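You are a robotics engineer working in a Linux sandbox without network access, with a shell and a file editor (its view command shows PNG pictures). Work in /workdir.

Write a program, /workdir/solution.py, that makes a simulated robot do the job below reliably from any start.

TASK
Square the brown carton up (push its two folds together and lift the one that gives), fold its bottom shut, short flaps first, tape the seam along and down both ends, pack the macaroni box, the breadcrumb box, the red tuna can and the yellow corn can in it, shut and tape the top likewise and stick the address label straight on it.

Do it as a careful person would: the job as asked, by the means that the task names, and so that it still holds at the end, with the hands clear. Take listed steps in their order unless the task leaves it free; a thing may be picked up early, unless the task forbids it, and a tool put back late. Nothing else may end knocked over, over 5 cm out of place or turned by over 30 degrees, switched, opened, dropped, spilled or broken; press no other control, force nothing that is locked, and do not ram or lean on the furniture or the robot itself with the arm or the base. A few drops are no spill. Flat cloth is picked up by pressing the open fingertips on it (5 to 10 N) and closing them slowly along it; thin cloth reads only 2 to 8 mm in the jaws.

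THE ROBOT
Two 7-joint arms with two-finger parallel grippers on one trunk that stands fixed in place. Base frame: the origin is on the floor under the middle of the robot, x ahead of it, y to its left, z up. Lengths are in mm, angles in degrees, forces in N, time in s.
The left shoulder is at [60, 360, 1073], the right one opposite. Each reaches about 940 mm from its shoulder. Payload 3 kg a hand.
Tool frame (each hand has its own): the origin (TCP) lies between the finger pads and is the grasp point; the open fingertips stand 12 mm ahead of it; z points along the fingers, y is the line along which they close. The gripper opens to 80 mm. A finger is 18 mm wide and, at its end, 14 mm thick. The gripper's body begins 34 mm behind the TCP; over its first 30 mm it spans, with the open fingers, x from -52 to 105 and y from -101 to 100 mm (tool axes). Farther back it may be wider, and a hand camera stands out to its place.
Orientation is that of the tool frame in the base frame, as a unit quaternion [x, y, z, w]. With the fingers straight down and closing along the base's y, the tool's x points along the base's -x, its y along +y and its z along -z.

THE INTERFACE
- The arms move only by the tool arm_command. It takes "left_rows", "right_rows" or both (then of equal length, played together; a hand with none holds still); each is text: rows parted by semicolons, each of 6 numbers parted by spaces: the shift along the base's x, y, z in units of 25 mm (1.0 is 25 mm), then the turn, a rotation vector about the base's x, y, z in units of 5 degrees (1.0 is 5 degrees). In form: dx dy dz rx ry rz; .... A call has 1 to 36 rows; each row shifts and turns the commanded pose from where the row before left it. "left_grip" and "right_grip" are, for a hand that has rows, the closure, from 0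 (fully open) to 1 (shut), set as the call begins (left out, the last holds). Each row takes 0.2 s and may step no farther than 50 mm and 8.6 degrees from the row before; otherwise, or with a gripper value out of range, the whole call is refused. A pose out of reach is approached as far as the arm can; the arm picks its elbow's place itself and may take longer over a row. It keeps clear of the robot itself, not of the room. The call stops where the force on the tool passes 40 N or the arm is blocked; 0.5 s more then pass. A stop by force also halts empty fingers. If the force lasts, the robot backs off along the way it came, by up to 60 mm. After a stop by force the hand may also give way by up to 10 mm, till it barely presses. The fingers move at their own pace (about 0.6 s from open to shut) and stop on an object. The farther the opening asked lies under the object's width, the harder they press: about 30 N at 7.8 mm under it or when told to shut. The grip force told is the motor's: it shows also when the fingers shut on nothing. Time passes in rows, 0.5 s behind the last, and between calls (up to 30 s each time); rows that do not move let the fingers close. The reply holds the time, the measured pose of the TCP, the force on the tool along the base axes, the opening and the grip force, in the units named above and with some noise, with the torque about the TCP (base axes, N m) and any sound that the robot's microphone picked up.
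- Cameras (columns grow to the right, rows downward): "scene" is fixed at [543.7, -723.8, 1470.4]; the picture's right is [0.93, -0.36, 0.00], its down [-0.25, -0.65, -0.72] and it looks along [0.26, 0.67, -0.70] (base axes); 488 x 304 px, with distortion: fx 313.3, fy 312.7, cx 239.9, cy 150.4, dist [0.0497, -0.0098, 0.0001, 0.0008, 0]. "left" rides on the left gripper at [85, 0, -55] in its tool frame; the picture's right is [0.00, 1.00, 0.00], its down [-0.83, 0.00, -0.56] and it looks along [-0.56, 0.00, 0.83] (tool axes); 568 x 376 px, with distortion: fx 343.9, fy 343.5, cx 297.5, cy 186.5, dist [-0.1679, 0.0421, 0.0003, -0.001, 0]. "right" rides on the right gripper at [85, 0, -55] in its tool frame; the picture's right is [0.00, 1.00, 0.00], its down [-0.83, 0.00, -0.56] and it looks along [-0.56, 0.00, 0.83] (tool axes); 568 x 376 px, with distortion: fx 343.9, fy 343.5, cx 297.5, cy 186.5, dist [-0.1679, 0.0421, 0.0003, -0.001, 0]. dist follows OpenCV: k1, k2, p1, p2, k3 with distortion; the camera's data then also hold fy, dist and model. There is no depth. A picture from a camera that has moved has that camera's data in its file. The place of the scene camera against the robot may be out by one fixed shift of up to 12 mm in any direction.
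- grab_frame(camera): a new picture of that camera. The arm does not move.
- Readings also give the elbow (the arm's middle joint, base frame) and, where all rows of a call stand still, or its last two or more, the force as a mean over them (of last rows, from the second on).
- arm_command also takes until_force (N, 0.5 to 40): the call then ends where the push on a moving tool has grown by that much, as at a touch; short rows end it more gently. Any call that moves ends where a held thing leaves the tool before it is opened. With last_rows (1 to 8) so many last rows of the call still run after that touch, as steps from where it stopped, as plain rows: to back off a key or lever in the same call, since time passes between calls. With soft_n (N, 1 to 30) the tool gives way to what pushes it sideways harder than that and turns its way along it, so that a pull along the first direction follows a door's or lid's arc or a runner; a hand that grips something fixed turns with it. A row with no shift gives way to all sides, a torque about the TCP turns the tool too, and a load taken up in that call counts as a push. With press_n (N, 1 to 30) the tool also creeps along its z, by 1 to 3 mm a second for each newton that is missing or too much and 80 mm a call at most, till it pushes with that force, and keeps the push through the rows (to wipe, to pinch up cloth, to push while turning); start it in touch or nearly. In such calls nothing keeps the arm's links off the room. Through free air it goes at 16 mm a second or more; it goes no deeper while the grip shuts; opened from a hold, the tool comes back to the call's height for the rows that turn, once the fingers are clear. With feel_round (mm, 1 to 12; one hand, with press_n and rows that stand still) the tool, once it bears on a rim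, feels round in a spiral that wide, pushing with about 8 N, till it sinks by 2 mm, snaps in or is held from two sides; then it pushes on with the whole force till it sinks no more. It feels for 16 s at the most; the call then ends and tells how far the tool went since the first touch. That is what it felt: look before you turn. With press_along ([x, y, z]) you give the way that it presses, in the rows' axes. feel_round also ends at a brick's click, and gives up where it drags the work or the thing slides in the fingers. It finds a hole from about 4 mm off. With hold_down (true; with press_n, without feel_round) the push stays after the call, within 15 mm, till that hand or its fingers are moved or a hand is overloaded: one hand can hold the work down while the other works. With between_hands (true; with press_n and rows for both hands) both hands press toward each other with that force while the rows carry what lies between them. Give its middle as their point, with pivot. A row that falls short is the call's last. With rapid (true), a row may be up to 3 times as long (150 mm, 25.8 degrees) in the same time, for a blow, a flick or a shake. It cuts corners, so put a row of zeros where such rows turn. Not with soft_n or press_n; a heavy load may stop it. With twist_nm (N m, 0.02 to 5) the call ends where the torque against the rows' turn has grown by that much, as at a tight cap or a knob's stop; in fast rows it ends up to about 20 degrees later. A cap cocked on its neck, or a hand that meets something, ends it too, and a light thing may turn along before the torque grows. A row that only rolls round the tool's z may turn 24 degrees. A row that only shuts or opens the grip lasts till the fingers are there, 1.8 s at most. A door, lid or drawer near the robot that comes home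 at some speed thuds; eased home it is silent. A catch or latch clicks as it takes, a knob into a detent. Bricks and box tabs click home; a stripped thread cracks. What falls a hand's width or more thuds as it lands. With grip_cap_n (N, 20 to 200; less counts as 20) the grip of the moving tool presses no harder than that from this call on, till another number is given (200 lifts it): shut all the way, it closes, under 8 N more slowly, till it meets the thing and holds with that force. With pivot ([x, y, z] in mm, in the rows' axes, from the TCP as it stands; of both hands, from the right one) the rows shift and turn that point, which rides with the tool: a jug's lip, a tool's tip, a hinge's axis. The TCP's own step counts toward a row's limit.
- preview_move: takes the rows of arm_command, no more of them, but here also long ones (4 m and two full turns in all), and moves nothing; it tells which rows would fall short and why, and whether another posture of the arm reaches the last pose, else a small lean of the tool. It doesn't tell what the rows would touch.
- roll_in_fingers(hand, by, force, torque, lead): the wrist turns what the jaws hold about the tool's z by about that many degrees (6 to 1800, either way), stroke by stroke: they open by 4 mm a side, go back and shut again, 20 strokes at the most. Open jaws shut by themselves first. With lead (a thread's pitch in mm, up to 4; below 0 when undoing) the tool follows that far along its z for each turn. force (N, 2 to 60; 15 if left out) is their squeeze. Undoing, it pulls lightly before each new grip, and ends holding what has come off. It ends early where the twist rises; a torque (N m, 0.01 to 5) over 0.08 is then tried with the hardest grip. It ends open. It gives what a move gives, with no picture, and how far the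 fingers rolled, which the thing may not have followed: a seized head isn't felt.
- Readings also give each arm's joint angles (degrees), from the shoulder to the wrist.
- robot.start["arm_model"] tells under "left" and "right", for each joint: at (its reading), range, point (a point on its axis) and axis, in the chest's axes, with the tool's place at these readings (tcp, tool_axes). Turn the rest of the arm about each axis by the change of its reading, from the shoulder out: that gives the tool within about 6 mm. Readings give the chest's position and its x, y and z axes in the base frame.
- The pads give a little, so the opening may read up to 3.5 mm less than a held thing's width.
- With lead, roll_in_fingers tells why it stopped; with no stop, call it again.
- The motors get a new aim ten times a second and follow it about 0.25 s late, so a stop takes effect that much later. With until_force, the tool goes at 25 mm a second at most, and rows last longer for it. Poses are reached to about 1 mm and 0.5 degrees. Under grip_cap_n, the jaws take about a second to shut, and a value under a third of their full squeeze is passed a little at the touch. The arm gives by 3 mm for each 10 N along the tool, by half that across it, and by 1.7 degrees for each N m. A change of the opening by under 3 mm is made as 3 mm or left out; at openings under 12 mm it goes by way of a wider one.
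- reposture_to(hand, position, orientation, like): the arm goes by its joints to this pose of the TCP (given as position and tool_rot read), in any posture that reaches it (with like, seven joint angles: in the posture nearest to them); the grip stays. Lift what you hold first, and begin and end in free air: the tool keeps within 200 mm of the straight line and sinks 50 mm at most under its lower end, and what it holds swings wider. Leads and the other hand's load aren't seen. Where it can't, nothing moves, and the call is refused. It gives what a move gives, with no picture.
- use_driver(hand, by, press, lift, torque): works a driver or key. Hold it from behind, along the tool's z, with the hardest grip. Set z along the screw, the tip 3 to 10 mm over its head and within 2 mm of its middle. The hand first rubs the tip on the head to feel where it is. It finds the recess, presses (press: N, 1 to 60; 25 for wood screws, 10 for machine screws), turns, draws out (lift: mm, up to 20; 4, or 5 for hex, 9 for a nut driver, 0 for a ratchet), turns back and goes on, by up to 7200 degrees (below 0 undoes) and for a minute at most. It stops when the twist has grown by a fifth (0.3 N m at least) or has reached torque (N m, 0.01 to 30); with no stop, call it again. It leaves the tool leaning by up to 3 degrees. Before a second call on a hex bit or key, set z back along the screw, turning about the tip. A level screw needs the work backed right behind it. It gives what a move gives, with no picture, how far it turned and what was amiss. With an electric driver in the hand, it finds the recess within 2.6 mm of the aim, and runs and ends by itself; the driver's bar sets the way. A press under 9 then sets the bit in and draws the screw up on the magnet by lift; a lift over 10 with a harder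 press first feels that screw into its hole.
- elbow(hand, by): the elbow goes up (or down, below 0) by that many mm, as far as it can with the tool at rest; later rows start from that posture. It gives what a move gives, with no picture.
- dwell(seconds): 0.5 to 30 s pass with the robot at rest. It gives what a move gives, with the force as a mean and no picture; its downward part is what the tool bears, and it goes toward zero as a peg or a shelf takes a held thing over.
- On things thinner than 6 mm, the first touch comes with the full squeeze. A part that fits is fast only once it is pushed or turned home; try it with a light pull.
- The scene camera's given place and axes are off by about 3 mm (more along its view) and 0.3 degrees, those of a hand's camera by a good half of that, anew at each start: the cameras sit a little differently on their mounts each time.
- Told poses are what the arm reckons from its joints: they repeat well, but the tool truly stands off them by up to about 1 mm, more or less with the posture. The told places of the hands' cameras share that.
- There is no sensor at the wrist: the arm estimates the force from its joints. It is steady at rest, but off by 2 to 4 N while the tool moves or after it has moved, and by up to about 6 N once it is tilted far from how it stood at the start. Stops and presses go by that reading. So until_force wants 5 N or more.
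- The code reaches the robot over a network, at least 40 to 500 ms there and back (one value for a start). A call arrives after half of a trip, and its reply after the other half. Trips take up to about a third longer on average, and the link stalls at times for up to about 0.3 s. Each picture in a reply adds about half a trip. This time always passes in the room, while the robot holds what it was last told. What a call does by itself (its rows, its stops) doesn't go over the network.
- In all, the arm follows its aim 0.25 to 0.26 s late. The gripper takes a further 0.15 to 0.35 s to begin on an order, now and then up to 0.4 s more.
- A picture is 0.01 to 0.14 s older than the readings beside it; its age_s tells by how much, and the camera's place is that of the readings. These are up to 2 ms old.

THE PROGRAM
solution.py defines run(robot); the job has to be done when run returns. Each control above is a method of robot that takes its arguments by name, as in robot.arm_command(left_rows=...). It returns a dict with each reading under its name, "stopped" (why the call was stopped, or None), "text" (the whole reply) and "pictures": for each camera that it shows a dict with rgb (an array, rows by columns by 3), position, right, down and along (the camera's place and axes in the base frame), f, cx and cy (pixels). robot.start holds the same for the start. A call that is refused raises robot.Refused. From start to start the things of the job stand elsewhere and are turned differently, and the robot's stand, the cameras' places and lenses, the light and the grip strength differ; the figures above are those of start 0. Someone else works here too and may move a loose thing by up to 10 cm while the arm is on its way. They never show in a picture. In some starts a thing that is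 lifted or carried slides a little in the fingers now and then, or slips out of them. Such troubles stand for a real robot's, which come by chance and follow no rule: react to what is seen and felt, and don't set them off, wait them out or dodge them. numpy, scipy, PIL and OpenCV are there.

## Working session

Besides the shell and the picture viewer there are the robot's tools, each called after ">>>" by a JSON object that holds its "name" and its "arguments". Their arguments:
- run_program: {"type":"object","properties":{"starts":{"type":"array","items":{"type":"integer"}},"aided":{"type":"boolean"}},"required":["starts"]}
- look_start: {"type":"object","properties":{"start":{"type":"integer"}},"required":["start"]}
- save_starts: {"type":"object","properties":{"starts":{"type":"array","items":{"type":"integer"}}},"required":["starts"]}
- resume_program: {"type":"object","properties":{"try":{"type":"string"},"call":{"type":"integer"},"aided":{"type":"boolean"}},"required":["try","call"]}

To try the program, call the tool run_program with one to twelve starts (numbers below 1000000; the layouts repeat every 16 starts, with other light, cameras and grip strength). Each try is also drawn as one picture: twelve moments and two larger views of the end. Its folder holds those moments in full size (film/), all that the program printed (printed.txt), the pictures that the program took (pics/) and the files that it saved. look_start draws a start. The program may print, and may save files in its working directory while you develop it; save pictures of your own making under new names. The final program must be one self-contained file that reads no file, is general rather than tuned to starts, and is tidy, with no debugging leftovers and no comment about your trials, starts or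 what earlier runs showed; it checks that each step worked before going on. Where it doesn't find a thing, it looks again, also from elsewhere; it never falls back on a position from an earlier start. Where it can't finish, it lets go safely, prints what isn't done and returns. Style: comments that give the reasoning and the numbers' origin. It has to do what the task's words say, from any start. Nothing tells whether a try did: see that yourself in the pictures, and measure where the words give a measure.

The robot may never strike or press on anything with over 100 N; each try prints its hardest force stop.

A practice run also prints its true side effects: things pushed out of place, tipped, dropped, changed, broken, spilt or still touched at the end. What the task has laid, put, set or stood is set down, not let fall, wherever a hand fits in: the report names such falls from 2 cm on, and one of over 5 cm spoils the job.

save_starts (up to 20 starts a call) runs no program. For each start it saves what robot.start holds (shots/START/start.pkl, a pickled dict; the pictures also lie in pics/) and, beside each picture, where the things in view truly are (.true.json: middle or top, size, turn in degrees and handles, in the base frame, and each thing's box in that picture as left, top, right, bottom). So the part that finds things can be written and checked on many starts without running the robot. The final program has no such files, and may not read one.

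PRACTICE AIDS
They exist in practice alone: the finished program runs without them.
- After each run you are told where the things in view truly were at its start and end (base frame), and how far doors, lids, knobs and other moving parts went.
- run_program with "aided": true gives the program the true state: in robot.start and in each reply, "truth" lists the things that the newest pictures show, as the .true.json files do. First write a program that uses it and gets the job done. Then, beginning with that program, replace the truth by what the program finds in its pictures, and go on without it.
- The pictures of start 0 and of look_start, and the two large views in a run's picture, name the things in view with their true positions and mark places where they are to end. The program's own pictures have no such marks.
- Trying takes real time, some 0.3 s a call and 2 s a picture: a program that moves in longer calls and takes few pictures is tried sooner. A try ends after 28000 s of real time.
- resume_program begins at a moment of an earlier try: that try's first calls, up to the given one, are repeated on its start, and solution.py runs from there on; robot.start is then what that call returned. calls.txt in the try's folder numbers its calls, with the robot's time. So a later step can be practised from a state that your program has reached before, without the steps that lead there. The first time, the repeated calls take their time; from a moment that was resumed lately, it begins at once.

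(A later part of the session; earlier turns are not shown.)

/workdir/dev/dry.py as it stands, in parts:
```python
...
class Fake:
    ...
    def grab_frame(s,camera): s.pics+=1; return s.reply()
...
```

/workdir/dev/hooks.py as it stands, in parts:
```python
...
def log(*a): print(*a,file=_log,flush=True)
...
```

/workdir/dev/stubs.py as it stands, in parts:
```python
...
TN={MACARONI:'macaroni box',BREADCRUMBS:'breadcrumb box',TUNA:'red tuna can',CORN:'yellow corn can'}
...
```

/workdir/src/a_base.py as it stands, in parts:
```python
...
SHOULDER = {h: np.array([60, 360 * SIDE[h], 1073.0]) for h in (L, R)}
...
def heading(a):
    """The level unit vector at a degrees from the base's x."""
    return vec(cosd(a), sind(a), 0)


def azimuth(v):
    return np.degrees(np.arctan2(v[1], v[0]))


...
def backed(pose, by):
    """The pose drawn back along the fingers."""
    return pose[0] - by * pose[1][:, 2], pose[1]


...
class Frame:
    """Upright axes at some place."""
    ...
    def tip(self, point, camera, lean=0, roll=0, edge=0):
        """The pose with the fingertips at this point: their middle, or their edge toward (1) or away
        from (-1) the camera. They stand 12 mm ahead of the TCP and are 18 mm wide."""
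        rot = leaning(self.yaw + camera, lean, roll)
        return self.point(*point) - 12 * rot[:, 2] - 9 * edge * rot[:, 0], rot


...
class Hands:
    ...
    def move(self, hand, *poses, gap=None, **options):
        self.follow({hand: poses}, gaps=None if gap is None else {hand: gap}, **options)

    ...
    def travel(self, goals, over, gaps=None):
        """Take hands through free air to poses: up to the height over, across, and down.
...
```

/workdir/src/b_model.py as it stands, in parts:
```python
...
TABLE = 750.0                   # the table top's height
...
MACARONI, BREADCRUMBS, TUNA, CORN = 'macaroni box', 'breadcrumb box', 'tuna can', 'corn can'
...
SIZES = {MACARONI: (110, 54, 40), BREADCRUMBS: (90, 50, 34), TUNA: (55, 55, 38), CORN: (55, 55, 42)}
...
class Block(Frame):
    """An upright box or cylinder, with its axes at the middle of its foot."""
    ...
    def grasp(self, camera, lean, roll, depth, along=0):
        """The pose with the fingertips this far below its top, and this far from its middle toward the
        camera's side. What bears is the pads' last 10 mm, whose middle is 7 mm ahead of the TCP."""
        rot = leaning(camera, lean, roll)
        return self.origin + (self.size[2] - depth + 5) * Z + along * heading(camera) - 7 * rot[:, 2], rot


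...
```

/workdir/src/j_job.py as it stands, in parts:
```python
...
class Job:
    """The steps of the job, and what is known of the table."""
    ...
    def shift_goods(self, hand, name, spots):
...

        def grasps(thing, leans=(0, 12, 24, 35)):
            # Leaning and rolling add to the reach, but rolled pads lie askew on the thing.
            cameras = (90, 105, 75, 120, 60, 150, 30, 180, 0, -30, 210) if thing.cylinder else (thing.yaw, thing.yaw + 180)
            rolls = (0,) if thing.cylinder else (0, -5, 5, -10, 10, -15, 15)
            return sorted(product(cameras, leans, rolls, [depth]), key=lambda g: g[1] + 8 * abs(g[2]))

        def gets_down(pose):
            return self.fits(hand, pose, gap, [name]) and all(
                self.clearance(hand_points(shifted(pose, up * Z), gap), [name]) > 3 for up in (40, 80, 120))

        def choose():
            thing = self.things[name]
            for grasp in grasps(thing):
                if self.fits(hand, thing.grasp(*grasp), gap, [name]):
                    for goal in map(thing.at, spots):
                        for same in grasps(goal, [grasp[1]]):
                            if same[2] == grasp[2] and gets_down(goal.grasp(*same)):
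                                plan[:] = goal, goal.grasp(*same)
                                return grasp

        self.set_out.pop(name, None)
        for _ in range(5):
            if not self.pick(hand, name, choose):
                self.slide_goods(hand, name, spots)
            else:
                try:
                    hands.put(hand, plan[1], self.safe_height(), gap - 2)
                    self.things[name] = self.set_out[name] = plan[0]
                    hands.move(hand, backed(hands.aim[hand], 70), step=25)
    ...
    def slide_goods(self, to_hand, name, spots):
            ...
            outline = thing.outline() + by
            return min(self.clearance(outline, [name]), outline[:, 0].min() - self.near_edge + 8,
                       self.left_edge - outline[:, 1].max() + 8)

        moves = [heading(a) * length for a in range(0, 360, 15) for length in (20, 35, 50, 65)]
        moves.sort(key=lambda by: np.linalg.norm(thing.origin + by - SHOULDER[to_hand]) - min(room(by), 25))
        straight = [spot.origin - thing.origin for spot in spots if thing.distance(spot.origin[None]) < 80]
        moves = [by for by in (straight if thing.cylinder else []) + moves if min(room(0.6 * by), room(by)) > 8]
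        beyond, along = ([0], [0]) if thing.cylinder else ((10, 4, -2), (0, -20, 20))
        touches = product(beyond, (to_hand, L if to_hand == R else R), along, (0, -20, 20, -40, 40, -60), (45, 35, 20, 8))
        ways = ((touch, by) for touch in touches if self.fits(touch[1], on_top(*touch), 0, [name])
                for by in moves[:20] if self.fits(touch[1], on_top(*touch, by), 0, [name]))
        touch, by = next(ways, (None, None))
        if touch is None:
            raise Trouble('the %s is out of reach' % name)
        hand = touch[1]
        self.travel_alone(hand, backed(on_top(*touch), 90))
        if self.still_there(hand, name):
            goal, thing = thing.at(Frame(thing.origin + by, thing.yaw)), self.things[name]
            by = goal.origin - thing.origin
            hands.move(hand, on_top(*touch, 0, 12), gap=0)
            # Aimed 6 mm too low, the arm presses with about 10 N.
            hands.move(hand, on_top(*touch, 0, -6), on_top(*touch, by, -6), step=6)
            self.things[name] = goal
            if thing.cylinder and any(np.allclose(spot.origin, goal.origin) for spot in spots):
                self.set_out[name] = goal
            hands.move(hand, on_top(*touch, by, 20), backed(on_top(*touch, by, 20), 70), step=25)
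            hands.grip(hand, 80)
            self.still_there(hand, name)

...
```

```bash
cd /workdir && for r in runs/04[0-8]*; do [ -f $r/log.txt ] && grep -H 'slide_goo' $r/log.txt | sed 's/ q [-0-9 ]*/ /; s/runs.//; s/.log.txt//' | cut -c1-130; done | grep -v 'F [-0-9.]* [-0-9.]* -\?[0-3]\.[0-9] ' | head -30
```

```text
041_start0:#29 t47 r slide_goo:1075 e3.1/0.3 857.5 -285.9 798.7 F 0.8 -1.1 5.0 T 0.19 0.05 0.10 g0.0 
041_start3:    self.slide_goods(hand, name, spots)
041_start3:  File "solution.py", line 1067, in slide_goods
041_start7:#66 t116 r slide_goo:1075 e3.6/0.5 862.1 -206.5 805.3 F 5.8 2.1 8.9 T -0.07 0.32 -0.11 g0.0 
041_start8:#43 t98 r slide_goo:1075 e3.0/0.3 872.6 -57.4 804.7 F 2.8 -0.3 5.5 T -0.21 0.10 -0.02 g0.0 
046_start19:#30 t58 r slide_goo:1055 e5.8/0.3 854.2 -215.5 798.6 F 4.3 1.1 8.2 T -0.28 0.48 -0.18 g0.0 
046_start19:#37 t67 r slide_goo:1055 e6.1/0.6 841.8 -228.3 798.5 F 4.4 3.4 12.6 T -0.35 0.34 -0.08 g0.0 
046_start19:#58 t111 l slide_goo:1055 e5.8/0.4 852.3 -19.2 804.5 F -0.4 0.5 7.0 T -0.09 0.08 0.08 g0.0 
046_start21:#29 t48 r slide_goo:1055 e5.7/0.5 863.9 -296.2 798.1 F 1.3 0.1 9.5 T 0.01 -0.15 0.04 g0.0 
046_start21:#49 t93 r slide_goo:1055 e5.5/0.8 866.8 -159.5 804.1 F 2.1 4.0 7.6 T -0.07 0.12 -0.14 g0.0 
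046_start21:#59 t115 r slide_goo:1055 e5.0/0.5 872.0 -176.9 803.8 F -1.3 1.3 6.7 T 0.01 0.02 -0.06 g0.0 
048_start16:#38 t66 r slide_goo:1058 e6.0/0.6 861.2 -280.6 798.6 F -2.4 -2.0 6.5 T -0.17 -0.45 -0.13 g0.0 
048_start16:#39 t68 r slide_goo:1062 e1.2/0.2 810.8 -284.5 867.6 F -3.4 0.3 -4.0 T -0.07 -0.55 -0.23 g0.0 
048_start21:#29 t49 r slide_goo:1058 e5.3/0.3 877.4 -295.1 798.0 F 0.5 -0.6 7.6 T 0.03 0.05 0.16 g0.0 
048_start21:#49 t94 r slide_goo:1058 e5.3/0.3 880.1 -155.0 803.9 F -0.6 1.9 7.5 T -0.08 0.10 0.01 g0.0 
048_start22:#84 t128 r slide_goo:1058 e5.8/0.6 871.2 -148.5 804.4 F 1.2 -1.4 6.1 T 0.13 -0.10 0.01 g0.0 
048_start8:    self.slide_goods(hand, name, spots)
048_start8:  File "solution.py", line 1050, in slide_goods
```

```bash
cd /workdir && grep -n '' runs/048_start9/calls.txt | sed -n 69,74p | cut -c1-100; cat > dev/j3.py <<'E'
def run(robot):
    self=Job(robot); hands=self.hands
    def tr(name):
        r=robot.grab_frame(camera='scene')
        for t in r['truth']:
            if t['name'] in (name,): log('T',t['name'],t['centre'],t['yaw'],t['tilt'])
    thing=Block(Frame((913,-171,TABLE),94),SIZES[MACARONI])
    def on_top(thing,hand,beyond,lean,by=0,up=0):
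        reach = Frame(thing.origin + by, azimuth(thing.origin - SHOULDER[hand]))
        return reach.tip((beyond, 0, thing.size[2] + up), 0, lean, edge=-1)
    by=heading(195)*65; legs=6; tack=-24*thing.rot[:,0]
    hands.move(R,on_top(thing,R,-2,45,0,12),gap=0)
    hands.move(R,on_top(thing,R,-2,45,0,-6),step=6)
    for half in (range(1,4),range(4,7)):
        hands.move(R,*(on_top(thing,R,-2,45,by*i/legs+tack*(i%2),-6) for i in half),step=6); tr('macaroni box')
    hands.move(R,on_top(thing,R,-2,45,by,20),backed(on_top(thing,R,-2,45,by,20),70),step=25); tr('macaroni box')
    for name,p,off in ((CORN,(587,64),0),(TUNA,(708,84),0)):
        can=Block(Frame((*p,TABLE)),SIZES[name],True)
        d=heading(azimuth(can.origin-SHOULDER[L])+(0 if name==CORN else 180))
        hands.travel({L:on_top(can,L,0,20,0,30)},TABLE+150,gaps={L:0})
        hands.move(L,on_top(can,L,0,20,0,-6),step=6); tr(TN[name])
        hands.move(L,on_top(can,L,0,20,d*15,-6),step=6); tr(TN[name])
        hands.move(L,on_top(can,L,0,20,d*15,30),step=6); tr(TN[name])
E
dev/b j3.py
```

```text
69:69 104.2 s grab_frame
70:70 110.9 s arm_command
71:71 111.0 s grab_frame
72:72 112.5 s arm_command
73:73 115.9 s arm_command
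74:74 117.5 s arm_command
```

>>> {"name": "resume_program", "arguments": {"try": "048_start9", "call": 71, "aided": true}}

```text
start 9: the program ran to its end; ended at 142 s after 22 calls; force stops 0; side effects: none; picture: runs/051_start9/film.png
truly, at the start (base frame, mm): macaroni box middle [915.0, -171.0, 770.0], turned -85.0 degrees; brown carton inside top [679.0, -191.0, 828.0], turned -101.0 degrees; breadcrumb box middle [902.0, -356.0, 767.0], turned -27.0 degrees; red tuna can middle [761.0, -2.0, 769.0], turned -95.0 degrees; yellow corn can middle [658.0, 84.0, 771.0], turned -166.0 degrees; address label middle [905.0, 82.0, 825.0], turned -79.0 degrees; brown carton back bottom flap middle [608.0, -330.0, 761.0], turned to 0.0 degrees (shut 90.0, open 0.0); brown carton back wall middle [695.0, -347.0, 761.0], turned to 178.0 degrees (shut 90.0, open 0.0); brown carton front bottom flap middle [636.0, -183.0, 752.0], turned to 0.0 degrees (shut 90.0, open 0.0); brown carton back top flap middle [782.0, -364.0, 761.0], turned to 0.0 degrees (shut 90.0, open 0.0); brown carton left bottom flap middle [646.0, -149.0, 758.0], turned to 0.0 degrees (shut 90.0, open 0.0); brown carton left wall middle [730.0, -165.0, 758.0], turned to 2.0 degrees (shut 90.0, open 0.0); red tape gun middle [746.0, -553.0, 779.0], turned 11.0 degrees; brown carton front top flap middle [810.0, -217.0, 752.0], turned to 0.0 degrees (shut 90.0, open 0.0); brown carton left top flap middle [813.0, -181.0, 758.0], turned to 0.0 degrees (shut 90.0, open 0.0)
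truly, at the end (base frame, mm): macaroni box middle [873.0, -161.0, 770.0], turned -87.0 degrees; brown carton inside top [631.0, -174.0, 828.0], turned -92.0 degrees; breadcrumb box middle [829.0, -318.0, 767.0], turned 90.0 degrees; yellow corn can middle [600.0, 56.0, 771.0], turned -166.0 degrees; address label middle [905.0, 82.0, 825.0], turned -79.0 degrees; brown carton front top flap middle [764.0, -179.0, 752.0], turned to 0.0 degrees (shut 90.0, open 0.0); brown carton left top flap middle [761.0, -144.0, 758.0], turned to 0.0 degrees (shut 90.0, open 0.0); brown carton back top flap middle [758.0, -329.0, 761.0], turned to 0.0 degrees (shut 90.0, open 0.0); brown carton left wall middle [677.0, -141.0, 758.0], turned to 2.0 degrees (shut 90.0, open 0.0); brown carton back wall middle [670.0, -326.0, 761.0], turned to 178.0 degrees (shut 90.0, open 0.0); label feeder middle [930.0, 87.0, 787.0], turned -79.0 degrees; brown carton left bottom flap middle [592.0, -138.0, 758.0], turned to 0.0 degrees (shut 90.0, open 0.0); brown carton front bottom flap middle [586.0, -173.0, 752.0], turned to 0.0 degrees (shut 90.0, open 0.0); brown carton back bottom flap middle [581.0, -322.0, 761.0], turned to 0.0 degrees (shut 90.0, open 0.0); leaflet middle [1095.0, -267.0, 883.0], turned -89.0 degrees; red tape gun middle [746.0, -553.0, 779.0], turned 11.0 degrees
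truly, parts that move: brown carton back bottom flap turns from 90 (shut) to 0 (open) degrees: 0 at the start, 0 to 0 on the way, 0 at the end; brown carton back wall turns from 90 (shut) to 0 (open) degrees: 178 at the start, 178 to 178 on the way, 178 at the end; brown carton front bottom flap turns from 90 (shut) to 0 (open) degrees: 0 at the start, 0 to 0 on the way, 0 at the end; brown carton back top flap turns from 90 (shut) to 0 (open) degrees: 0 at the start, 0 to 0 on the way, 0 at the end; brown carton left bottom flap turns from 90 (shut) to 0 (open) degrees: 0 at the start, 0 to 0 on the way, 0 at the end; brown carton left wall turns from 90 (shut) to 0 (open) degrees: 2 at the start, 2 to 2 on the way, 2 at the end; brown carton front top flap turns from 90 (shut) to 0 (open) degrees: 0 at the start, 0 to 0 on the way, 0 at the end; brown carton left top flap turns from 90 (shut) to 0 (open) degrees: 0 at the start, 0 to 0 on the way, 0 at the end
```

```bash
cd /workdir && sed 's/ q [-0-9 ]*/ /; s/ T [-0-9. ]* g/ g/' runs/051_start9/log.txt | cut -c1-130 | tail -32
```

```text
#1 t112 r run:1781 e0.2/0.4 909.2 -171.8 816.8 F 1.3 1.9 -0.6 g0.0 
#2 t114 r run:1782 e5.3/0.6 910.0 -171.4 804.0 F 0.3 1.2 6.5 g0.0 
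#3 t117 r run:1784 e5.5/0.5 879.7 -202.3 804.0 F 1.4 3.5 5.5 g0.0 
T macaroni box [902.0, -182.0, 770.0] -86.0 0
#4 t121 r run:1784 e5.6/0.5 847.8 -190.0 804.1 F 3.2 -2.0 6.3 g0.0 
T macaroni box [874.0, -162.0, 770.0] -87.0 1
#5 t122 r run:1785 e0.5/0.2 798.2 -199.2 874.7 F 0.7 1.2 -2.1 g0.0 
T macaroni box [873.0, -161.0, 770.0] -87.0 0
#6 t130 l run:1789 e0.7/0.2 590.7 62.0 835.7 F 0.1 -1.5 0.1 g0.0 
#7 t132 l run:1790 e6.4/0.2 590.8 62.6 806.7 F -1.6 1.3 13.7 g0.0 
T yellow corn can [587.0, 64.0, 771.0] -166.0 0
#8 t133 l run:1791 e6.4/0.2 603.8 54.7 806.8 F -4.0 1.3 12.4 g0.0 
T yellow corn can [600.0, 56.0, 771.0] -166.0 0
#9 t135 l run:1792 e1.5/0.2 604.2 55.8 837.0 F -0.8 -1.7 -1.5 g0.0 
T yellow corn can [600.0, 56.0, 771.0] -166.0 0
#10 t137 l run:1789 e1.6/0.0 711.7 83.3 833.5 F -0.1 -0.9 0.7 g0.0 
#11 t139 l run:1790 e6.8/0.3 712.7 82.4 803.1 F -2.4 2.1 14.1 g0.0 
#12 t140 l run:1791 e7.2/0.5 700.8 86.7 802.9 F 5.5 -3.9 10.8 g0.0 
#13 t142 l run:1792 e1.0/0.1 697.2 88.2 832.3 F 0.3 -1.6 -1.8 g0.0 
```

```bash
cd /workdir && python3 - <<'E'
import re,glob,numpy as np
for f in sorted(glob.glob('runs/04[0-8]*/log.txt')):
    Ls=open(f).read().split('\n')
    idx=[i for i,l in enumerate(Ls) if l.startswith('#') and 'slide_goo' in l]
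    for k in range(0,len(idx)-3,4):
        a,b=idx[k],idx[k+1]
        P=lambda l:np.array([float(x) for x in l.split()[5:8]])
        name='macaroni' if P(Ls[a])[2]>813 else 'breadcrumb'
        def T(rng):
            for i in rng:
                m=re.search(name+r' box \[(\d+), (-?\d+), (\d+)\] y(-?\d+) t(\d+)',Ls[i])
                if m: return np.array([float(x) for x in m.groups()])
        t0,t1=T(range(a,0,-1)),T(range(b,len(Ls)))
        if t0 is None or t1 is None: continue
        print(f[5:16],name[:4],Ls[a].split()[2],'z%.0f'%P(Ls[a])[2],'hand',(P(Ls[b])-P(Ls[a]))[:2].round(),'box',(t1-t0)[:2],'yaw',t0[3],t1[3],'tilt',t1[4],'touch',(P(Ls[a])-t0[:3])[:2].round(),'Fz',Ls[b].split()[11])
E
```

```text
041_start0/ brea r z809 hand [-35.   5.] box [-35.   5.] yaw -114.0 -114.0 tilt 0.0 touch [-8.  2.] Fz 5.0
041_start3/ brea r z811 hand [-66. -20.] box [-7. -8.] yaw -89.0 -89.0 tilt 0.0 touch [-8. -1.] Fz 2.6
041_start7/ maca r z817 hand [-56. -35.] box [-54. -34.] yaw -70.0 -70.0 tilt 0.0 touch [-6.  0.] Fz 8.9
041_start8/ maca r z817 hand [-35.  31.] box [-33.  31.] yaw 174.0 175.0 tilt 0.0 touch [-6. -1.] Fz 5.5
041_start9/ maca r z817 hand [-58. -19.] box [-56. -18.] yaw -85.0 -86.0 tilt 0.0 touch [-8. -1.] Fz 3.1
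046_start19 brea r z811 hand [-67. -21.] box [-68. -22.] yaw -89.0 -89.0 tilt 0.0 touch [-7. -0.] Fz 8.2
046_start19 brea r z809 hand [-12. -12.] box [-13. -13.] yaw -89.0 -89.0 tilt 0.0 touch [-7. -0.] Fz 12.6
046_start19 maca l z816 hand [-37. -59.] box [-36. -59.] yaw 79.0 79.0 tilt 0.0 touch [-4.  3.] Fz 7.0
046_start21 brea r z809 hand [-68.  -1.] box [-69.  -1.] yaw -68.0 -68.0 tilt 0.0 touch [-8. -4.] Fz 9.5
046_start21 maca r z817 hand [-46. -46.] box [-8. -7.] yaw 51.0 51.0 tilt 0.0 touch [-7. -4.] Fz 7.6
046_start21 maca r z816 hand [-32. -57.] box [ -7. -10.] yaw 51.0 51.0 tilt 0.0 touch [-7. -3.] Fz 6.7
046_start22 maca r z816 hand [-65.  14.] box [ 3. -3.] yaw 75.0 75.0 tilt 0.0 touch [-7. -2.] Fz 0.8
046_start22 maca r z816 hand [-64.  15.] box [-6.  0.] yaw 75.0 74.0 tilt 0.0 touch [-5. -0.] Fz 0.5
046_start22 maca r z817 hand [-65.  15.] box [ 0. -1.] yaw 74.0 76.0 tilt 0.0 touch [-5.  0.] Fz -0.3
046_start22 maca r z817 hand [-64.  16.] box [-7.  1.] yaw 76.0 77.0 tilt 0.0 touch [-6. -1.] Fz 0.5
046_start22 maca r z815 hand [-64.  16.] box [3. 0.] yaw 77.0 77.0 tilt 0.0 touch [-6. -2.] Fz 1.8
048_start16 maca r z813 hand [-47.  11.] box [0. 0.] yaw 178.0 178.0 tilt 0.0 touch [  -3. -137.] Fz 6.5
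048_start21 brea r z811 hand [-68.  -2.] box [-69.  -1.] yaw -68.0 -68.0 tilt 0.0 touch [ 7. -2.] Fz 7.6
048_start21 maca r z818 hand [-45. -46.] box [-47. -46.] yaw 51.0 51.0 tilt 0.0 touch [6. 0.] Fz 7.5
048_start22 maca r z817 hand [-63.  14.] box [-37.   8.] yaw 75.0 75.0 tilt 0.0 touch [8. 3.] Fz 6.1
048_start8/ maca r z817 hand [-49. -17.] box [16. 66.] yaw 174.0 173.0 tilt 0.0 touch [-12.   6.] Fz 2.0
048_start9/ maca r z816 hand [-60. -19.] box [-43. -11.] yaw -85.0 -79.0 tilt 90.0 touch [6. 2.] Fz 0.1
```

```bash
cd /workdir && cat > dev/j3.py <<'E'
def run(robot):
    self=Job(robot); hands=self.hands
    def tr(name='macaroni box'):
        r=robot.grab_frame(camera='scene')
        for t in r['truth']:
            if t['name'] in (name,):
                log('T',t['name'],t['centre'],t['yaw'],t['tilt']); return Block(Frame((*t['centre'][:2],TABLE),t['yaw']),SIZES[MACARONI])
    def on_top(thing,hand,beyond,lean,by=0,up=0):
        reach = Frame(thing.origin + by, azimuth(thing.origin - SHOULDER[hand]))
        return reach.tip((beyond, 0, thing.size[2] + up), 0, lean, edge=-1)
    thing=tr(); home=thing.origin
    for beyond,depth,step in ((8,-11,6),(2,-11,6),(-4,-11,6),(2,-15,6),(2,-11,3)):
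        log('VAR',beyond,depth,step)
        for by,b in ((heading(195)*55,beyond),(None,-8)):
            if by is None: by=home-thing.origin
            hands.move(R,on_top(thing,R,b,45,0,12),gap=0)
            hands.move(R,on_top(thing,R,b,45,0,depth),step=6)
            hands.move(R,on_top(thing,R,b,45,by,depth),step=step)
            hands.move(R,on_top(thing,R,b,45,by,25),step=15)
            old=thing; thing=tr(); log('   miss',thing.origin-old.origin-by)
E
dev/b j3.py
```

```text
(no output)
```

>>> {"name": "resume_program", "arguments": {"try": "048_start9", "call": 71, "aided": true}}

```text
start 9: the program ran to its end; ended at 175 s after 51 calls; force stops 0; side effects: none; picture: runs/052_start9/film.png
truly, at the start (base frame, mm): macaroni box middle [915.0, -171.0, 770.0], turned -85.0 degrees; brown carton inside top [679.0, -191.0, 828.0], turned -101.0 degrees; breadcrumb box middle [902.0, -356.0, 767.0], turned -27.0 degrees; red tuna can middle [761.0, -2.0, 769.0], turned -95.0 degrees; yellow corn can middle [658.0, 84.0, 771.0], turned -166.0 degrees; address label middle [905.0, 82.0, 825.0], turned -79.0 degrees; brown carton back bottom flap middle [608.0, -330.0, 761.0], turned to 0.0 degrees (shut 90.0, open 0.0); brown carton back wall middle [695.0, -347.0, 761.0], turned to 178.0 degrees (shut 90.0, open 0.0); brown carton front bottom flap middle [636.0, -183.0, 752.0], turned to 0.0 degrees (shut 90.0, open 0.0); brown carton back top flap middle [782.0, -364.0, 761.0], turned to 0.0 degrees (shut 90.0, open 0.0); brown carton left bottom flap middle [646.0, -149.0, 758.0], turned to 0.0 degrees (shut 90.0, open 0.0); brown carton left wall middle [730.0, -165.0, 758.0], turned to 2.0 degrees (shut 90.0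, open 0.0); red tape gun middle [746.0, -553.0, 779.0], turned 11.0 degrees; brown carton front top flap middle [810.0, -217.0, 752.0], turned to 0.0 degrees (shut 90.0, open 0.0); brown carton left top flap middle [813.0, -181.0, 758.0], turned to 0.0 degrees (shut 90.0, open 0.0)
truly, at the end (base frame, mm): brown carton middle [675.0, -176.0, 752.0], turned -92.0 degrees; macaroni box middle [915.0, -171.0, 770.0], turned -86.0 degrees; brown carton inside top [631.0, -174.0, 828.0], turned -92.0 degrees; breadcrumb box middle [829.0, -318.0, 767.0], turned 90.0 degrees; red tuna can middle [708.0, 84.0, 769.0], turned -80.0 degrees; yellow corn can middle [587.0, 64.0, 771.0], turned -166.0 degrees; address label middle [905.0, 82.0, 825.0], turned -79.0 degrees; brown carton front top flap middle [764.0, -179.0, 752.0], turned to 0.0 degrees (shut 90.0, open 0.0); brown carton left top flap middle [761.0, -144.0, 758.0], turned to 0.0 degrees (shut 90.0, open 0.0); leaflet middle [1095.0, -267.0, 883.0], turned -89.0 degrees; brown carton back top flap middle [758.0, -329.0, 761.0], turned to 0.0 degrees (shut 90.0, open 0.0); brown carton left wall middle [677.0, -141.0, 758.0], turned to 2.0 degrees (shut 90.0, open 0.0); label feeder middle [930.0, 87.0, 787.0], turned -79.0 degrees; brown carton back wall middle [670.0, -326.0, 761.0], turned to 178.0 degrees (shut 90.0, open 0.0); brown carton left bottom flap middle [592.0, -138.0, 758.0], turned to 0.0 degrees (shut 90.0, open 0.0); brown carton front bottom flap middle [586.0, -173.0, 752.0], turned to 0.0 degrees (shut 90.0, open 0.0)
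truly, parts that move: brown carton back bottom flap turns from 90 (shut) to 0 (open) degrees: 0 at the start, 0 to 0 on the way, 0 at the end; brown carton back wall turns from 90 (shut) to 0 (open) degrees: 178 at the start, 178 to 178 on the way, 178 at the end; brown carton front bottom flap turns from 90 (shut) to 0 (open) degrees: 0 at the start, 0 to 0 on the way, 0 at the end; brown carton back top flap turns from 90 (shut) to 0 (open) degrees: 0 at the start, 0 to 0 on the way, 0 at the end; brown carton left bottom flap turns from 90 (shut) to 0 (open) degrees: 0 at the start, 0 to 0 on the way, 0 at the end; brown carton left wall turns from 90 (shut) to 0 (open) degrees: 2 at the start, 2 to 2 on the way, 2 at the end; brown carton front top flap turns from 90 (shut) to 0 (open) degrees: 0 at the start, 0 to 0 on the way, 0 at the end; brown carton left top flap turns from 90 (shut) to 0 (open) degrees: 0 at the start, 0 to 0 on the way, 0 at the end
```

```bash
cd /workdir && sed 's/ q [-0-9 ]*/ /; s/ T [-0-9. ]* g/ g/' runs/052_start9/log.txt | grep -v 'run:178[58]' | cut -c1-90 | tail -50
```

```text
T macaroni box [915.0, -171.0, 770.0] -85.0 0
VAR 8 -11 6
#2 t114 r run:1786 e10.1/1.0 923.0 -169.2 803.7 F 1.8 2.0 12.3 g0.0 
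#3 t116 r run:1787 e8.0/0.8 868.3 -181.6 801.5 F -0.1 4.2 10.8 g0.0 
T macaroni box [908.0, -173.0, 770.0] -85.0 0
   miss [46.1 12.2  0. ]
#6 t120 r run:1786 e10.2/1.1 900.0 -174.5 803.8 F 2.1 0.3 13.9 g0.0 
#7 t121 r run:1787 e10.0/0.8 906.0 -172.7 803.8 F -5.4 -0.3 15.0 g0.0 
T macaroni box [913.0, -172.0, 770.0] -87.0 0
   miss [-2. -1.  0.]
VAR 2 -11 6
#10 t124 r run:1786 e10.0/1.0 914.6 -171.2 803.7 F -0.4 1.1 13.0 g0.0 
#11 t127 r run:1787 e10.8/1.1 862.8 -184.4 804.0 F 5.1 1.2 13.6 g0.0 
T macaroni box [859.0, -185.0, 770.0] -87.0 0
   miss [-0.9  1.2  0. ]
#14 t130 r run:1786 e10.4/1.1 851.7 -185.3 803.8 F 1.1 1.5 14.5 g0.0 
#15 t133 r run:1787 e9.9/0.8 906.1 -171.7 803.6 F -4.4 0.9 14.0 g0.0 
T macaroni box [913.0, -171.0, 770.0] -86.0 0
   miss [-2.  0.  0.]
VAR -4 -11 6
#18 t136 r run:1786 e10.2/1.0 908.8 -171.1 803.8 F -0.6 1.7 12.5 g0.0 
#19 t139 r run:1787 e11.1/1.2 858.2 -184.4 803.9 F 7.5 4.9 13.5 g0.0 
T macaroni box [859.0, -186.0, 770.0] -86.0 0
   miss [-0.9 -0.8  0. ]
#22 t142 r run:1786 e10.5/1.1 851.8 -186.6 803.9 F 0.3 1.5 14.8 g0.0 
#23 t145 r run:1787 e10.0/0.8 906.2 -171.6 803.7 F -3.4 -0.1 14.5 g0.0 
T macaroni box [914.0, -171.0, 770.0] -86.0 0
   miss [-1.  0.  0.]
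VAR 2 -15 6
#26 t148 r run:1786 e14.1/1.2 916.5 -169.8 803.6 F -0.7 1.0 18.3 g0.0 
#27 t151 r run:1787 e14.5/1.4 864.0 -182.4 803.7 F 4.5 2.4 18.6 g0.0 
T macaroni box [861.0, -184.0, 770.0] -86.0 0
   miss [0.1 1.2 0. ]
#30 t155 r run:1786 e14.5/1.3 854.2 -184.7 803.9 F 1.2 0.9 20.6 g0.0 
#31 t157 r run:1787 e14.0/1.1 906.9 -171.6 803.6 F -5.4 1.9 18.6 g0.0 
T macaroni box [913.0, -172.0, 770.0] -86.0 0
   miss [-2. -1.  0.]
VAR 2 -11 3
#34 t161 r run:1786 e10.2/1.0 915.3 -170.6 803.7 F -0.5 1.4 13.5 g0.0 
#35 t165 r run:1787 e10.9/1.3 864.1 -184.8 803.7 F 7.1 2.4 15.6 g0.0 
T macaroni box [858.0, -187.0, 770.0] -86.0 0
   miss [-1.9 -0.8  0. ]
#38 t168 r run:1786 e10.3/1.0 850.4 -188.2 803.8 F -0.8 -0.5 15.6 g0.0 
#39 t173 r run:1787 e10.0/0.8 907.2 -173.0 803.6 F -7.1 0.9 15.8 g0.0 
T macaroni box [915.0, -171.0, 770.0] -86.0 0
   miss [0. 0. 0.]
```

```bash
cd /workdir && grep -E '^#(1|2|3|10|11|18) ' runs/052_start9/log.txt | sed 's/F.* q/q/' ; sed -i 's/for beyond,depth,step in .*/for beyond,depth,step in ((8,-11,2),(14,-11,2),(8,-11,3),(8,-11,6),(14,-11,1),(8,-16,6)):/; s/on_top(thing,R,b,45,by,depth),step=step)/on_top(thing,R,b,45,by,depth),step=step if b>0 else 6)/' dev/j3.py; dev/b j3.py
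```

```text
#1 t113 r run:1785 e0.4/0.2 920.9 -170.1 817.0 q 6 74 8 55 -25 6 -162 
#2 t114 r run:1786 e10.1/1.0 923.0 -169.2 803.7 q 6 77 8 51 -25 5 -162 
#3 t116 r run:1787 e8.0/0.8 868.3 -181.6 801.5 q 10 64 -2 76 -27 -7 -152 
#10 t124 r run:1786 e10.0/1.0 914.6 -171.2 803.7 q 6 74 6 57 -26 3 -161 
#11 t127 r run:1787 e10.8/1.1 862.8 -184.4 804.0 q 11 63 -3 79 -27 -9 -152 
#18 t136 r run:1786 e10.2/1.0 908.8 -171.1 803.8 q 7 72 5 60 -25 1 -160 
```

>>> {"name": "resume_program", "arguments": {"try": "048_start9", "call": 71, "aided": true}}

```text
start 9: the program ran to its end; ended at 205 s after 62 calls; force stops 0; side effects: none; picture: runs/053_start9/film.png
truly, at the start (base frame, mm): macaroni box middle [915.0, -171.0, 770.0], turned -85.0 degrees; brown carton inside top [679.0, -191.0, 828.0], turned -101.0 degrees; breadcrumb box middle [902.0, -356.0, 767.0], turned -27.0 degrees; red tuna can middle [761.0, -2.0, 769.0], turned -95.0 degrees; yellow corn can middle [658.0, 84.0, 771.0], turned -166.0 degrees; address label middle [905.0, 82.0, 825.0], turned -79.0 degrees; brown carton back bottom flap middle [608.0, -330.0, 761.0], turned to 0.0 degrees (shut 90.0, open 0.0); brown carton back wall middle [695.0, -347.0, 761.0], turned to 178.0 degrees (shut 90.0, open 0.0); brown carton front bottom flap middle [636.0, -183.0, 752.0], turned to 0.0 degrees (shut 90.0, open 0.0); brown carton back top flap middle [782.0, -364.0, 761.0], turned to 0.0 degrees (shut 90.0, open 0.0); brown carton left bottom flap middle [646.0, -149.0, 758.0], turned to 0.0 degrees (shut 90.0, open 0.0); brown carton left wall middle [730.0, -165.0, 758.0], turned to 2.0 degrees (shut 90.0, open 0.0); red tape gun middle [746.0, -553.0, 779.0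], turned 11.0 degrees; brown carton front top flap middle [810.0, -217.0, 752.0], turned to 0.0 degrees (shut 90.0, open 0.0); brown carton left top flap middle [813.0, -181.0, 758.0], turned to 0.0 degrees (shut 90.0, open 0.0)
truly, at the end (base frame, mm): brown carton middle [675.0, -176.0, 752.0], turned -92.0 degrees; macaroni box middle [914.0, -172.0, 770.0], turned -88.0 degrees; brown carton inside top [631.0, -174.0, 828.0], turned -92.0 degrees; breadcrumb box middle [829.0, -318.0, 767.0], turned 90.0 degrees; red tuna can middle [708.0, 84.0, 769.0], turned -80.0 degrees; yellow corn can middle [587.0, 64.0, 771.0], turned -166.0 degrees; address label middle [905.0, 82.0, 825.0], turned -79.0 degrees; brown carton front top flap middle [764.0, -179.0, 752.0], turned to 0.0 degrees (shut 90.0, open 0.0); brown carton left top flap middle [761.0, -144.0, 758.0], turned to 0.0 degrees (shut 90.0, open 0.0); leaflet middle [1095.0, -267.0, 883.0], turned -89.0 degrees; brown carton back top flap middle [758.0, -329.0, 761.0], turned to 0.0 degrees (shut 90.0, open 0.0); brown carton left wall middle [677.0, -141.0, 758.0], turned to 2.0 degrees (shut 90.0, open 0.0); label feeder middle [930.0, 87.0, 787.0], turned -79.0 degrees; brown carton back wall middle [670.0, -326.0, 761.0], turned to 178.0 degrees (shut 90.0, open 0.0); brown carton left bottom flap middle [592.0, -138.0, 758.0], turned to 0.0 degrees (shut 90.0, open 0.0); brown carton front bottom flap middle [586.0, -173.0, 752.0], turned to 0.0 degrees (shut 90.0, open 0.0)
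truly, parts that move: brown carton back bottom flap turns from 90 (shut) to 0 (open) degrees: 0 at the start, 0 to 0 on the way, 0 at the end; brown carton back wall turns from 90 (shut) to 0 (open) degrees: 178 at the start, 178 to 178 on the way, 178 at the end; brown carton front bottom flap turns from 90 (shut) to 0 (open) degrees: 0 at the start, 0 to 0 on the way, 0 at the end; brown carton back top flap turns from 90 (shut) to 0 (open) degrees: 0 at the start, 0 to 0 on the way, 0 at the end; brown carton left bottom flap turns from 90 (shut) to 0 (open) degrees: 0 at the start, 0 to 0 on the way, 0 at the end; brown carton left wall turns from 90 (shut) to 0 (open) degrees: 2 at the start, 2 to 2 on the way, 2 at the end; brown carton front top flap turns from 90 (shut) to 0 (open) degrees: 0 at the start, 0 to 0 on the way, 0 at the end; brown carton left top flap turns from 90 (shut) to 0 (open) degrees: 0 at the start, 0 to 0 on the way, 0 at the end
```

```bash
cd /workdir && sed 's/ T [-0-9. ]* g[0-9.]*//' runs/053_start9/log.txt | grep -A6 VAR | grep -v 'run:178[58]' | grep -v '^T' | cut -c1-110 | tail -50
```

```text
VAR 8 -11 2
#2 t114 r run:1786 e10.1/1.0 923.0 -169.2 803.7 F 1.8 2.0 12.3 q 6 77 8 51 -25 5 -162 
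#3 t120 r run:1787 e10.7/1.1 871.0 -182.3 803.9 F 5.8 2.2 12.1 q 10 64 -2 76 -28 -7 -153 
   miss [1.1 0.2 0. ]
--
VAR 14 -11 2
#10 t130 r run:1786 e10.3/1.1 927.9 -166.5 803.8 F 1.4 2.1 14.0 q 6 79 9 48 -25 7 -164 
#11 t136 r run:1787 e11.1/1.3 876.1 -179.1 804.0 F 8.1 3.2 12.5 q 9 65 -1 74 -27 -6 -154 
   miss [-1.9  1.2  0. ]
--
VAR 8 -11 3
#18 t147 r run:1786 e10.2/1.0 920.8 -169.8 803.8 F 1.8 1.5 13.4 q 6 76 7 53 -25 4 -163 
#19 t151 r run:1787 e10.5/1.1 868.6 -183.9 803.9 F 6.2 2.6 13.1 q 10 64 -2 77 -27 -8 -154 
   miss [0.1 0.2 0. ]
--
VAR 8 -11 6
#26 t160 r run:1786 e10.2/1.1 921.1 -170.1 803.8 F 0.4 2.0 13.2 q 6 76 7 53 -24 4 -163 
#27 t163 r run:1787 e10.1/1.1 868.0 -183.9 803.6 F 2.2 1.7 12.2 q 10 63 -2 77 -26 -8 -154 
   miss [-0.9  1.2  0. ]
--
VAR 14 -11 1
#34 t173 r run:1786 e10.1/1.1 927.2 -169.3 803.6 F 1.7 0.8 13.3 q 6 78 8 49 -24 6 -164 
#36 t185 r run:1787 e10.2/1.3 873.7 -183.7 803.8 F 6.8 4.3 13.5 q 9 64 -1 75 -27 -7 -154 
   miss [-2.9 -0.8  0. ]
--
VAR 8 -16 6
#43 t195 r run:1786 e14.8/1.3 922.2 -170.9 803.5 F -3.4 0.5 20.8 q 5 77 9 51 -29 5 -161 
#44 t197 r run:1787 e14.7/1.5 869.2 -183.6 803.5 F 2.6 1.8 21.3 q 10 64 -2 77 -26 -8 -154 
   miss [-1.9  1.2  0. ]
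```

```bash
cd /workdir && python3 - <<'E'
s=open('src/j_job.py').read()
old=s[s.index("        def grasps(thing, leans=(0, 12, 24, 35)):"):s.index("        def gets_down(pose):")]
new='''        def cameras(thing):
            return (90, 105, 75, 120, 60, 150, 30, 180, 0, -30, 210) if thing.cylinder else (thing.yaw, thing.yaw + 180)

        def grasps(thing):
            """Leaning, rolling and gripping a box's near end all add to the reach, but rolled pads lie askew."""
            far = [(45, 0)] if thing.cylinder else [(35, -18), (45, -18), (45, 20 - thing.size[0] / 2)]
            for roll in (0,) if thing.cylinder else (0, -5, 5, -10, 10, -15, 15):
                for (lean, along), camera in product([(0, 0), (12, 0), (24, 0), (35, 0)] + far, cameras(thing)):
                    yield camera, lean, roll, depth, along

'''
s=s.replace(old,new)
old=s[s.index("                    for goal in map(thing.at, spots):"):s.index("        self.set_out.pop(name, None)")]
new='''                    for goal in map(thing.at, spots):
                        for pose in (goal.grasp(camera, *grasp[1:]) for camera in cameras(goal)):
                            if gets_down(pose):
                                plan[:] = goal, pose
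                                return grasp

'''
s=s.replace(old,new)
old=s[s.index("            hands.move(hand, on_top(*touch, 0, 12), gap=0)"):s.index("            self.things[name] = goal\n")]
new='''            # Aimed this much too low, the arm presses with about 13 N; it is softer far out, where the boxes
            # lie. A lighter press or a faster pull lets the fingertips slip.
            low = -7 if thing.cylinder else -11
            hands.move(hand, on_top(*touch, 0, 12), gap=0)
            hands.move(hand, on_top(*touch, 0, low), step=6)
            hands.move(hand, on_top(*touch, by, low), step=2)
'''
s=s.replace(old,new)
s=s.replace("((10, 4, -2), (0, -20, 20))","((8, 2, -4), (0, -20, 20))")
open('src/j_job.py','w').write(s)
E
sed -n 1,200p dev/dry2.py | head -60; sed -n 1,80p dev/dry.py
```

```text
"""dry2.py name phase layouts...: dry runs with a displaced thing"""
import sys; a=sys.argv[1:]; sys.argv=['x']; sys.path.insert(0,'/workdir/dev')
import dry
name={'t':dry.TUNA,'c':dry.CORN,'m':dry.MACARONI,'b':dry.BREADCRUMBS}[a[0]]
for s in map(int,a[2:]):
    r=[dry.one(s,(name,int(a[1]),az,90),False) for az in range(0,360,30)]
    print('layout',s,''.join({None:'.',True:'o',False:'X'}[x] for x in r),flush=True)
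"""kinematic dry run of the job over layouts: reach and clearance"""
import inspect,sys,glob,json,pickle,os
os.chdir('/workdir')
src=''.join(open(f).read()+'\n' for f in sorted(glob.glob('src/[a-y]*.py')))
exec(src)
OFF=src[:src.index('# How the goods are held')].count('\n')
np.set_printoptions(precision=0,suppress=True,linewidth=200)
from scipy.spatial import cKDTree
TN={MACARONI:'macaroni box',BREADCRUMBS:'breadcrumb box',TUNA:'red tuna can',CORN:'yellow corn can'}
EDGE=[255,91,250,335,36,150,235,70,320,200,135,235,55,175,195,135]
def layout(s):
    if os.path.exists('dev/layouts.json'): return json.load(open('dev/layouts.json'))[str(s)]
    T={}
    for f in glob.glob(f'shots/{s}/pics/*.true.json'):
        d=json.load(open(f)); d=d if isinstance(d,list) else d.get('things',d)
        for t in d: T[t['name']]=t
    T.setdefault('brown carton',{'centre':[723,{4:-322,9:-215,14:-218}.get(s,0),752],'yaw':-90})
    y=T['brown carton']['centre'][1]
    T.setdefault('address label',{'centre':[848,y+270,825],'yaw':-90})
    T.setdefault('red tape gun',{'handles':[[658,y-405,779]],'yaw':10})
    return T
class Fake:
    Refused=type('Refused',(Exception,),{})
    def __init__(s,start):
        s.start=start; s.arms={h:Arm(start,h) for h in (L,R)}; s.q={h:s.arms[h].at.copy() for h in (L,R)}
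        s.p={h:(np.array(start[h+'_position']),Rotation.from_quat(start[h+'_tool_rot']).as_matrix()) for h in (L,R)}
        s.g={L:80,R:80}; s.t=0; s.notes={}; s.job=None; s.held=None; s.calls=0; s.pics=0
    def note(s,k,v,extra=''):
        f=sys._getframe(); names=[]
        while f:
            if 'self' in f.f_locals and isinstance(f.f_locals['self'],Job) and not f.f_code.co_name.startswith('<'): names.append('%s:%d'%(f.f_code.co_name,f.f_lineno-OFF))
            f=f.f_back
        k=(names[-1].split(':')[0]+'/'+names[0] if names else '',k)
        if k not in s.notes or v<s.notes[k][0]: s.notes[k]=(v,extra)
    def reply(s,stop=None):
        r={'stopped':stop,'text':'heard: snap rip','t':s.t,'pictures':{L:None,R:None}}; s.calls+=1
        for h in (L,R):
            r[h+'_position']=s.p[h][0]+(4*Y if any(f.function=='lift_fold' for f in inspect.stack(0)[:6]) and not any(f.function=='travel' for f in inspect.stack(0)[:6]) else 0); r[h+'_tool_rot']=Rotation.from_matrix(s.p[h][1]).as_quat(); r[h+'_finger_gap']=s.g[h]; r[h+'_joint angles']=s.q[h]; r[h+'_contact_force']=[0,0,0]
        return r
    def grab_frame(s,camera): s.pics+=1; return s.reply()
    def reposture_to(s,hand,position,orientation,like): s.q[hand]=np.array(like); s.t+=3; return s.reply()
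    def dwell(s,seconds): s.t+=seconds; return s.reply()
    def arm_command(s,**k):
        rows={h:[np.array(r.split(),float) for r in k[h+'_rows'].split(';')] for h in (L,R) if h+'_rows' in k}
        s.t+=0.9
        for h in rows:
            if h+'_grip' in k:
                s.g[h]=80*(1-k[h+'_grip'])
                if s.held and s.hh==h:
                    t=W[s.held]; p0,r0=s.at; dr=s.p[h][1]@r0.T; o=s.p[h][0]+dr@(t.origin-p0)
                    W[s.held]=t.at(Frame(o,azimuth(dr@t.rot[:,0]))); s.held=None
                if s.g[h]==0:
                    s.g[h]=3
                    for n,t in W.items():
                        if np.linalg.norm(t.point(0,0,t.size[2])-s.p[h][0])<32 and s.p[h][0][2]-12<t.origin[2]+t.size[2]: s.g[h]=t.size[1]; s.held=n; s.hh=h; s.at=s.p[h]
                    if np.linalg.norm(s.job.gun.point(48,0,0)-s.p[h][0])<20: s.g[h]=22
        for i in range(len(next(iter(rows.values())))):
            s.t+=max(0.2,max(np.linalg.norm(rows[h][i][:3]) for h in rows)) if 'until_force' in k else 0.2
            for h in rows:
                r=rows[h][i]; assert np.linalg.norm(r[:3])<=2 and np.linalg.norm(r[3:])*5<=8.6
                s.p[h]=(s.p[h][0]+r[:3]*25,Rotation.from_rotvec(np.radians(r[3:]*5)).as_matrix()@s.p[h][1])
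                q=s.q[h].copy(); q[2]+=0.15*(10-q[2]); q[0]+=0.1*(-SIDE[h]*azimuth(s.p[h][0]-SHOULDER[h])-q[0])
                s.q[h],e=s.arms[h].solve(*s.p[h],q)
                if e>1: s.note('IK '+h,-e,'%s q%s'%(s.p[h][0],s.q[h]))
                P=hand_points(s.p[h],s.g[h])
                for n,t in s.job.things.items():
                    if n in('carton','flat') or n.startswith('flaps') or (n in SIZES and s.g[h]==t.size[1] and n==s.held): continue
                    if np.linalg.norm(t.point(0,0,t.size[2])-s.p[h][0])<(60 if n in SIZES else 110) and (n in SIZES or (n,h) in (('gun',R),('feeder',L)) and s.step in('tape the bottom','tape the top','stick the label on')): continue
                    if n in('gun','tape roll') and s.g[h]==22: continue
                    d=t.distance(P)
                    if d<4: s.note('%s near %s'%(h,n),d,'%s'%s.p[h][0])
            if np.linalg.norm(s.p[L][0]-s.p[R][0])<300:
                d=cKDTree(hand_points(s.p[L],s.g[L])).query(hand_points(s.p[R],s.g[R]))[0].min()
                if d<20 and s.step not in ('shut the bottom','shut the top','stick the label on') or d<3: s.note('hands',d,'%s %s'%(s.p[L][0],s.p[R][0]))
        if k.get('until_force')==6: s.p[R]=(s.p[R][0]+Z*12,s.p[R][1]); return s.reply('touch')
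        return s.reply()

def one(s,move=None,verbose=True):
    """move: (name, phase 0 room/1 pack, azimuth, length)"""
    global W,see_table,see_flat,see_goods,see_gun,see_label,see_carton,see_tube,shows_tape,area_inside
```

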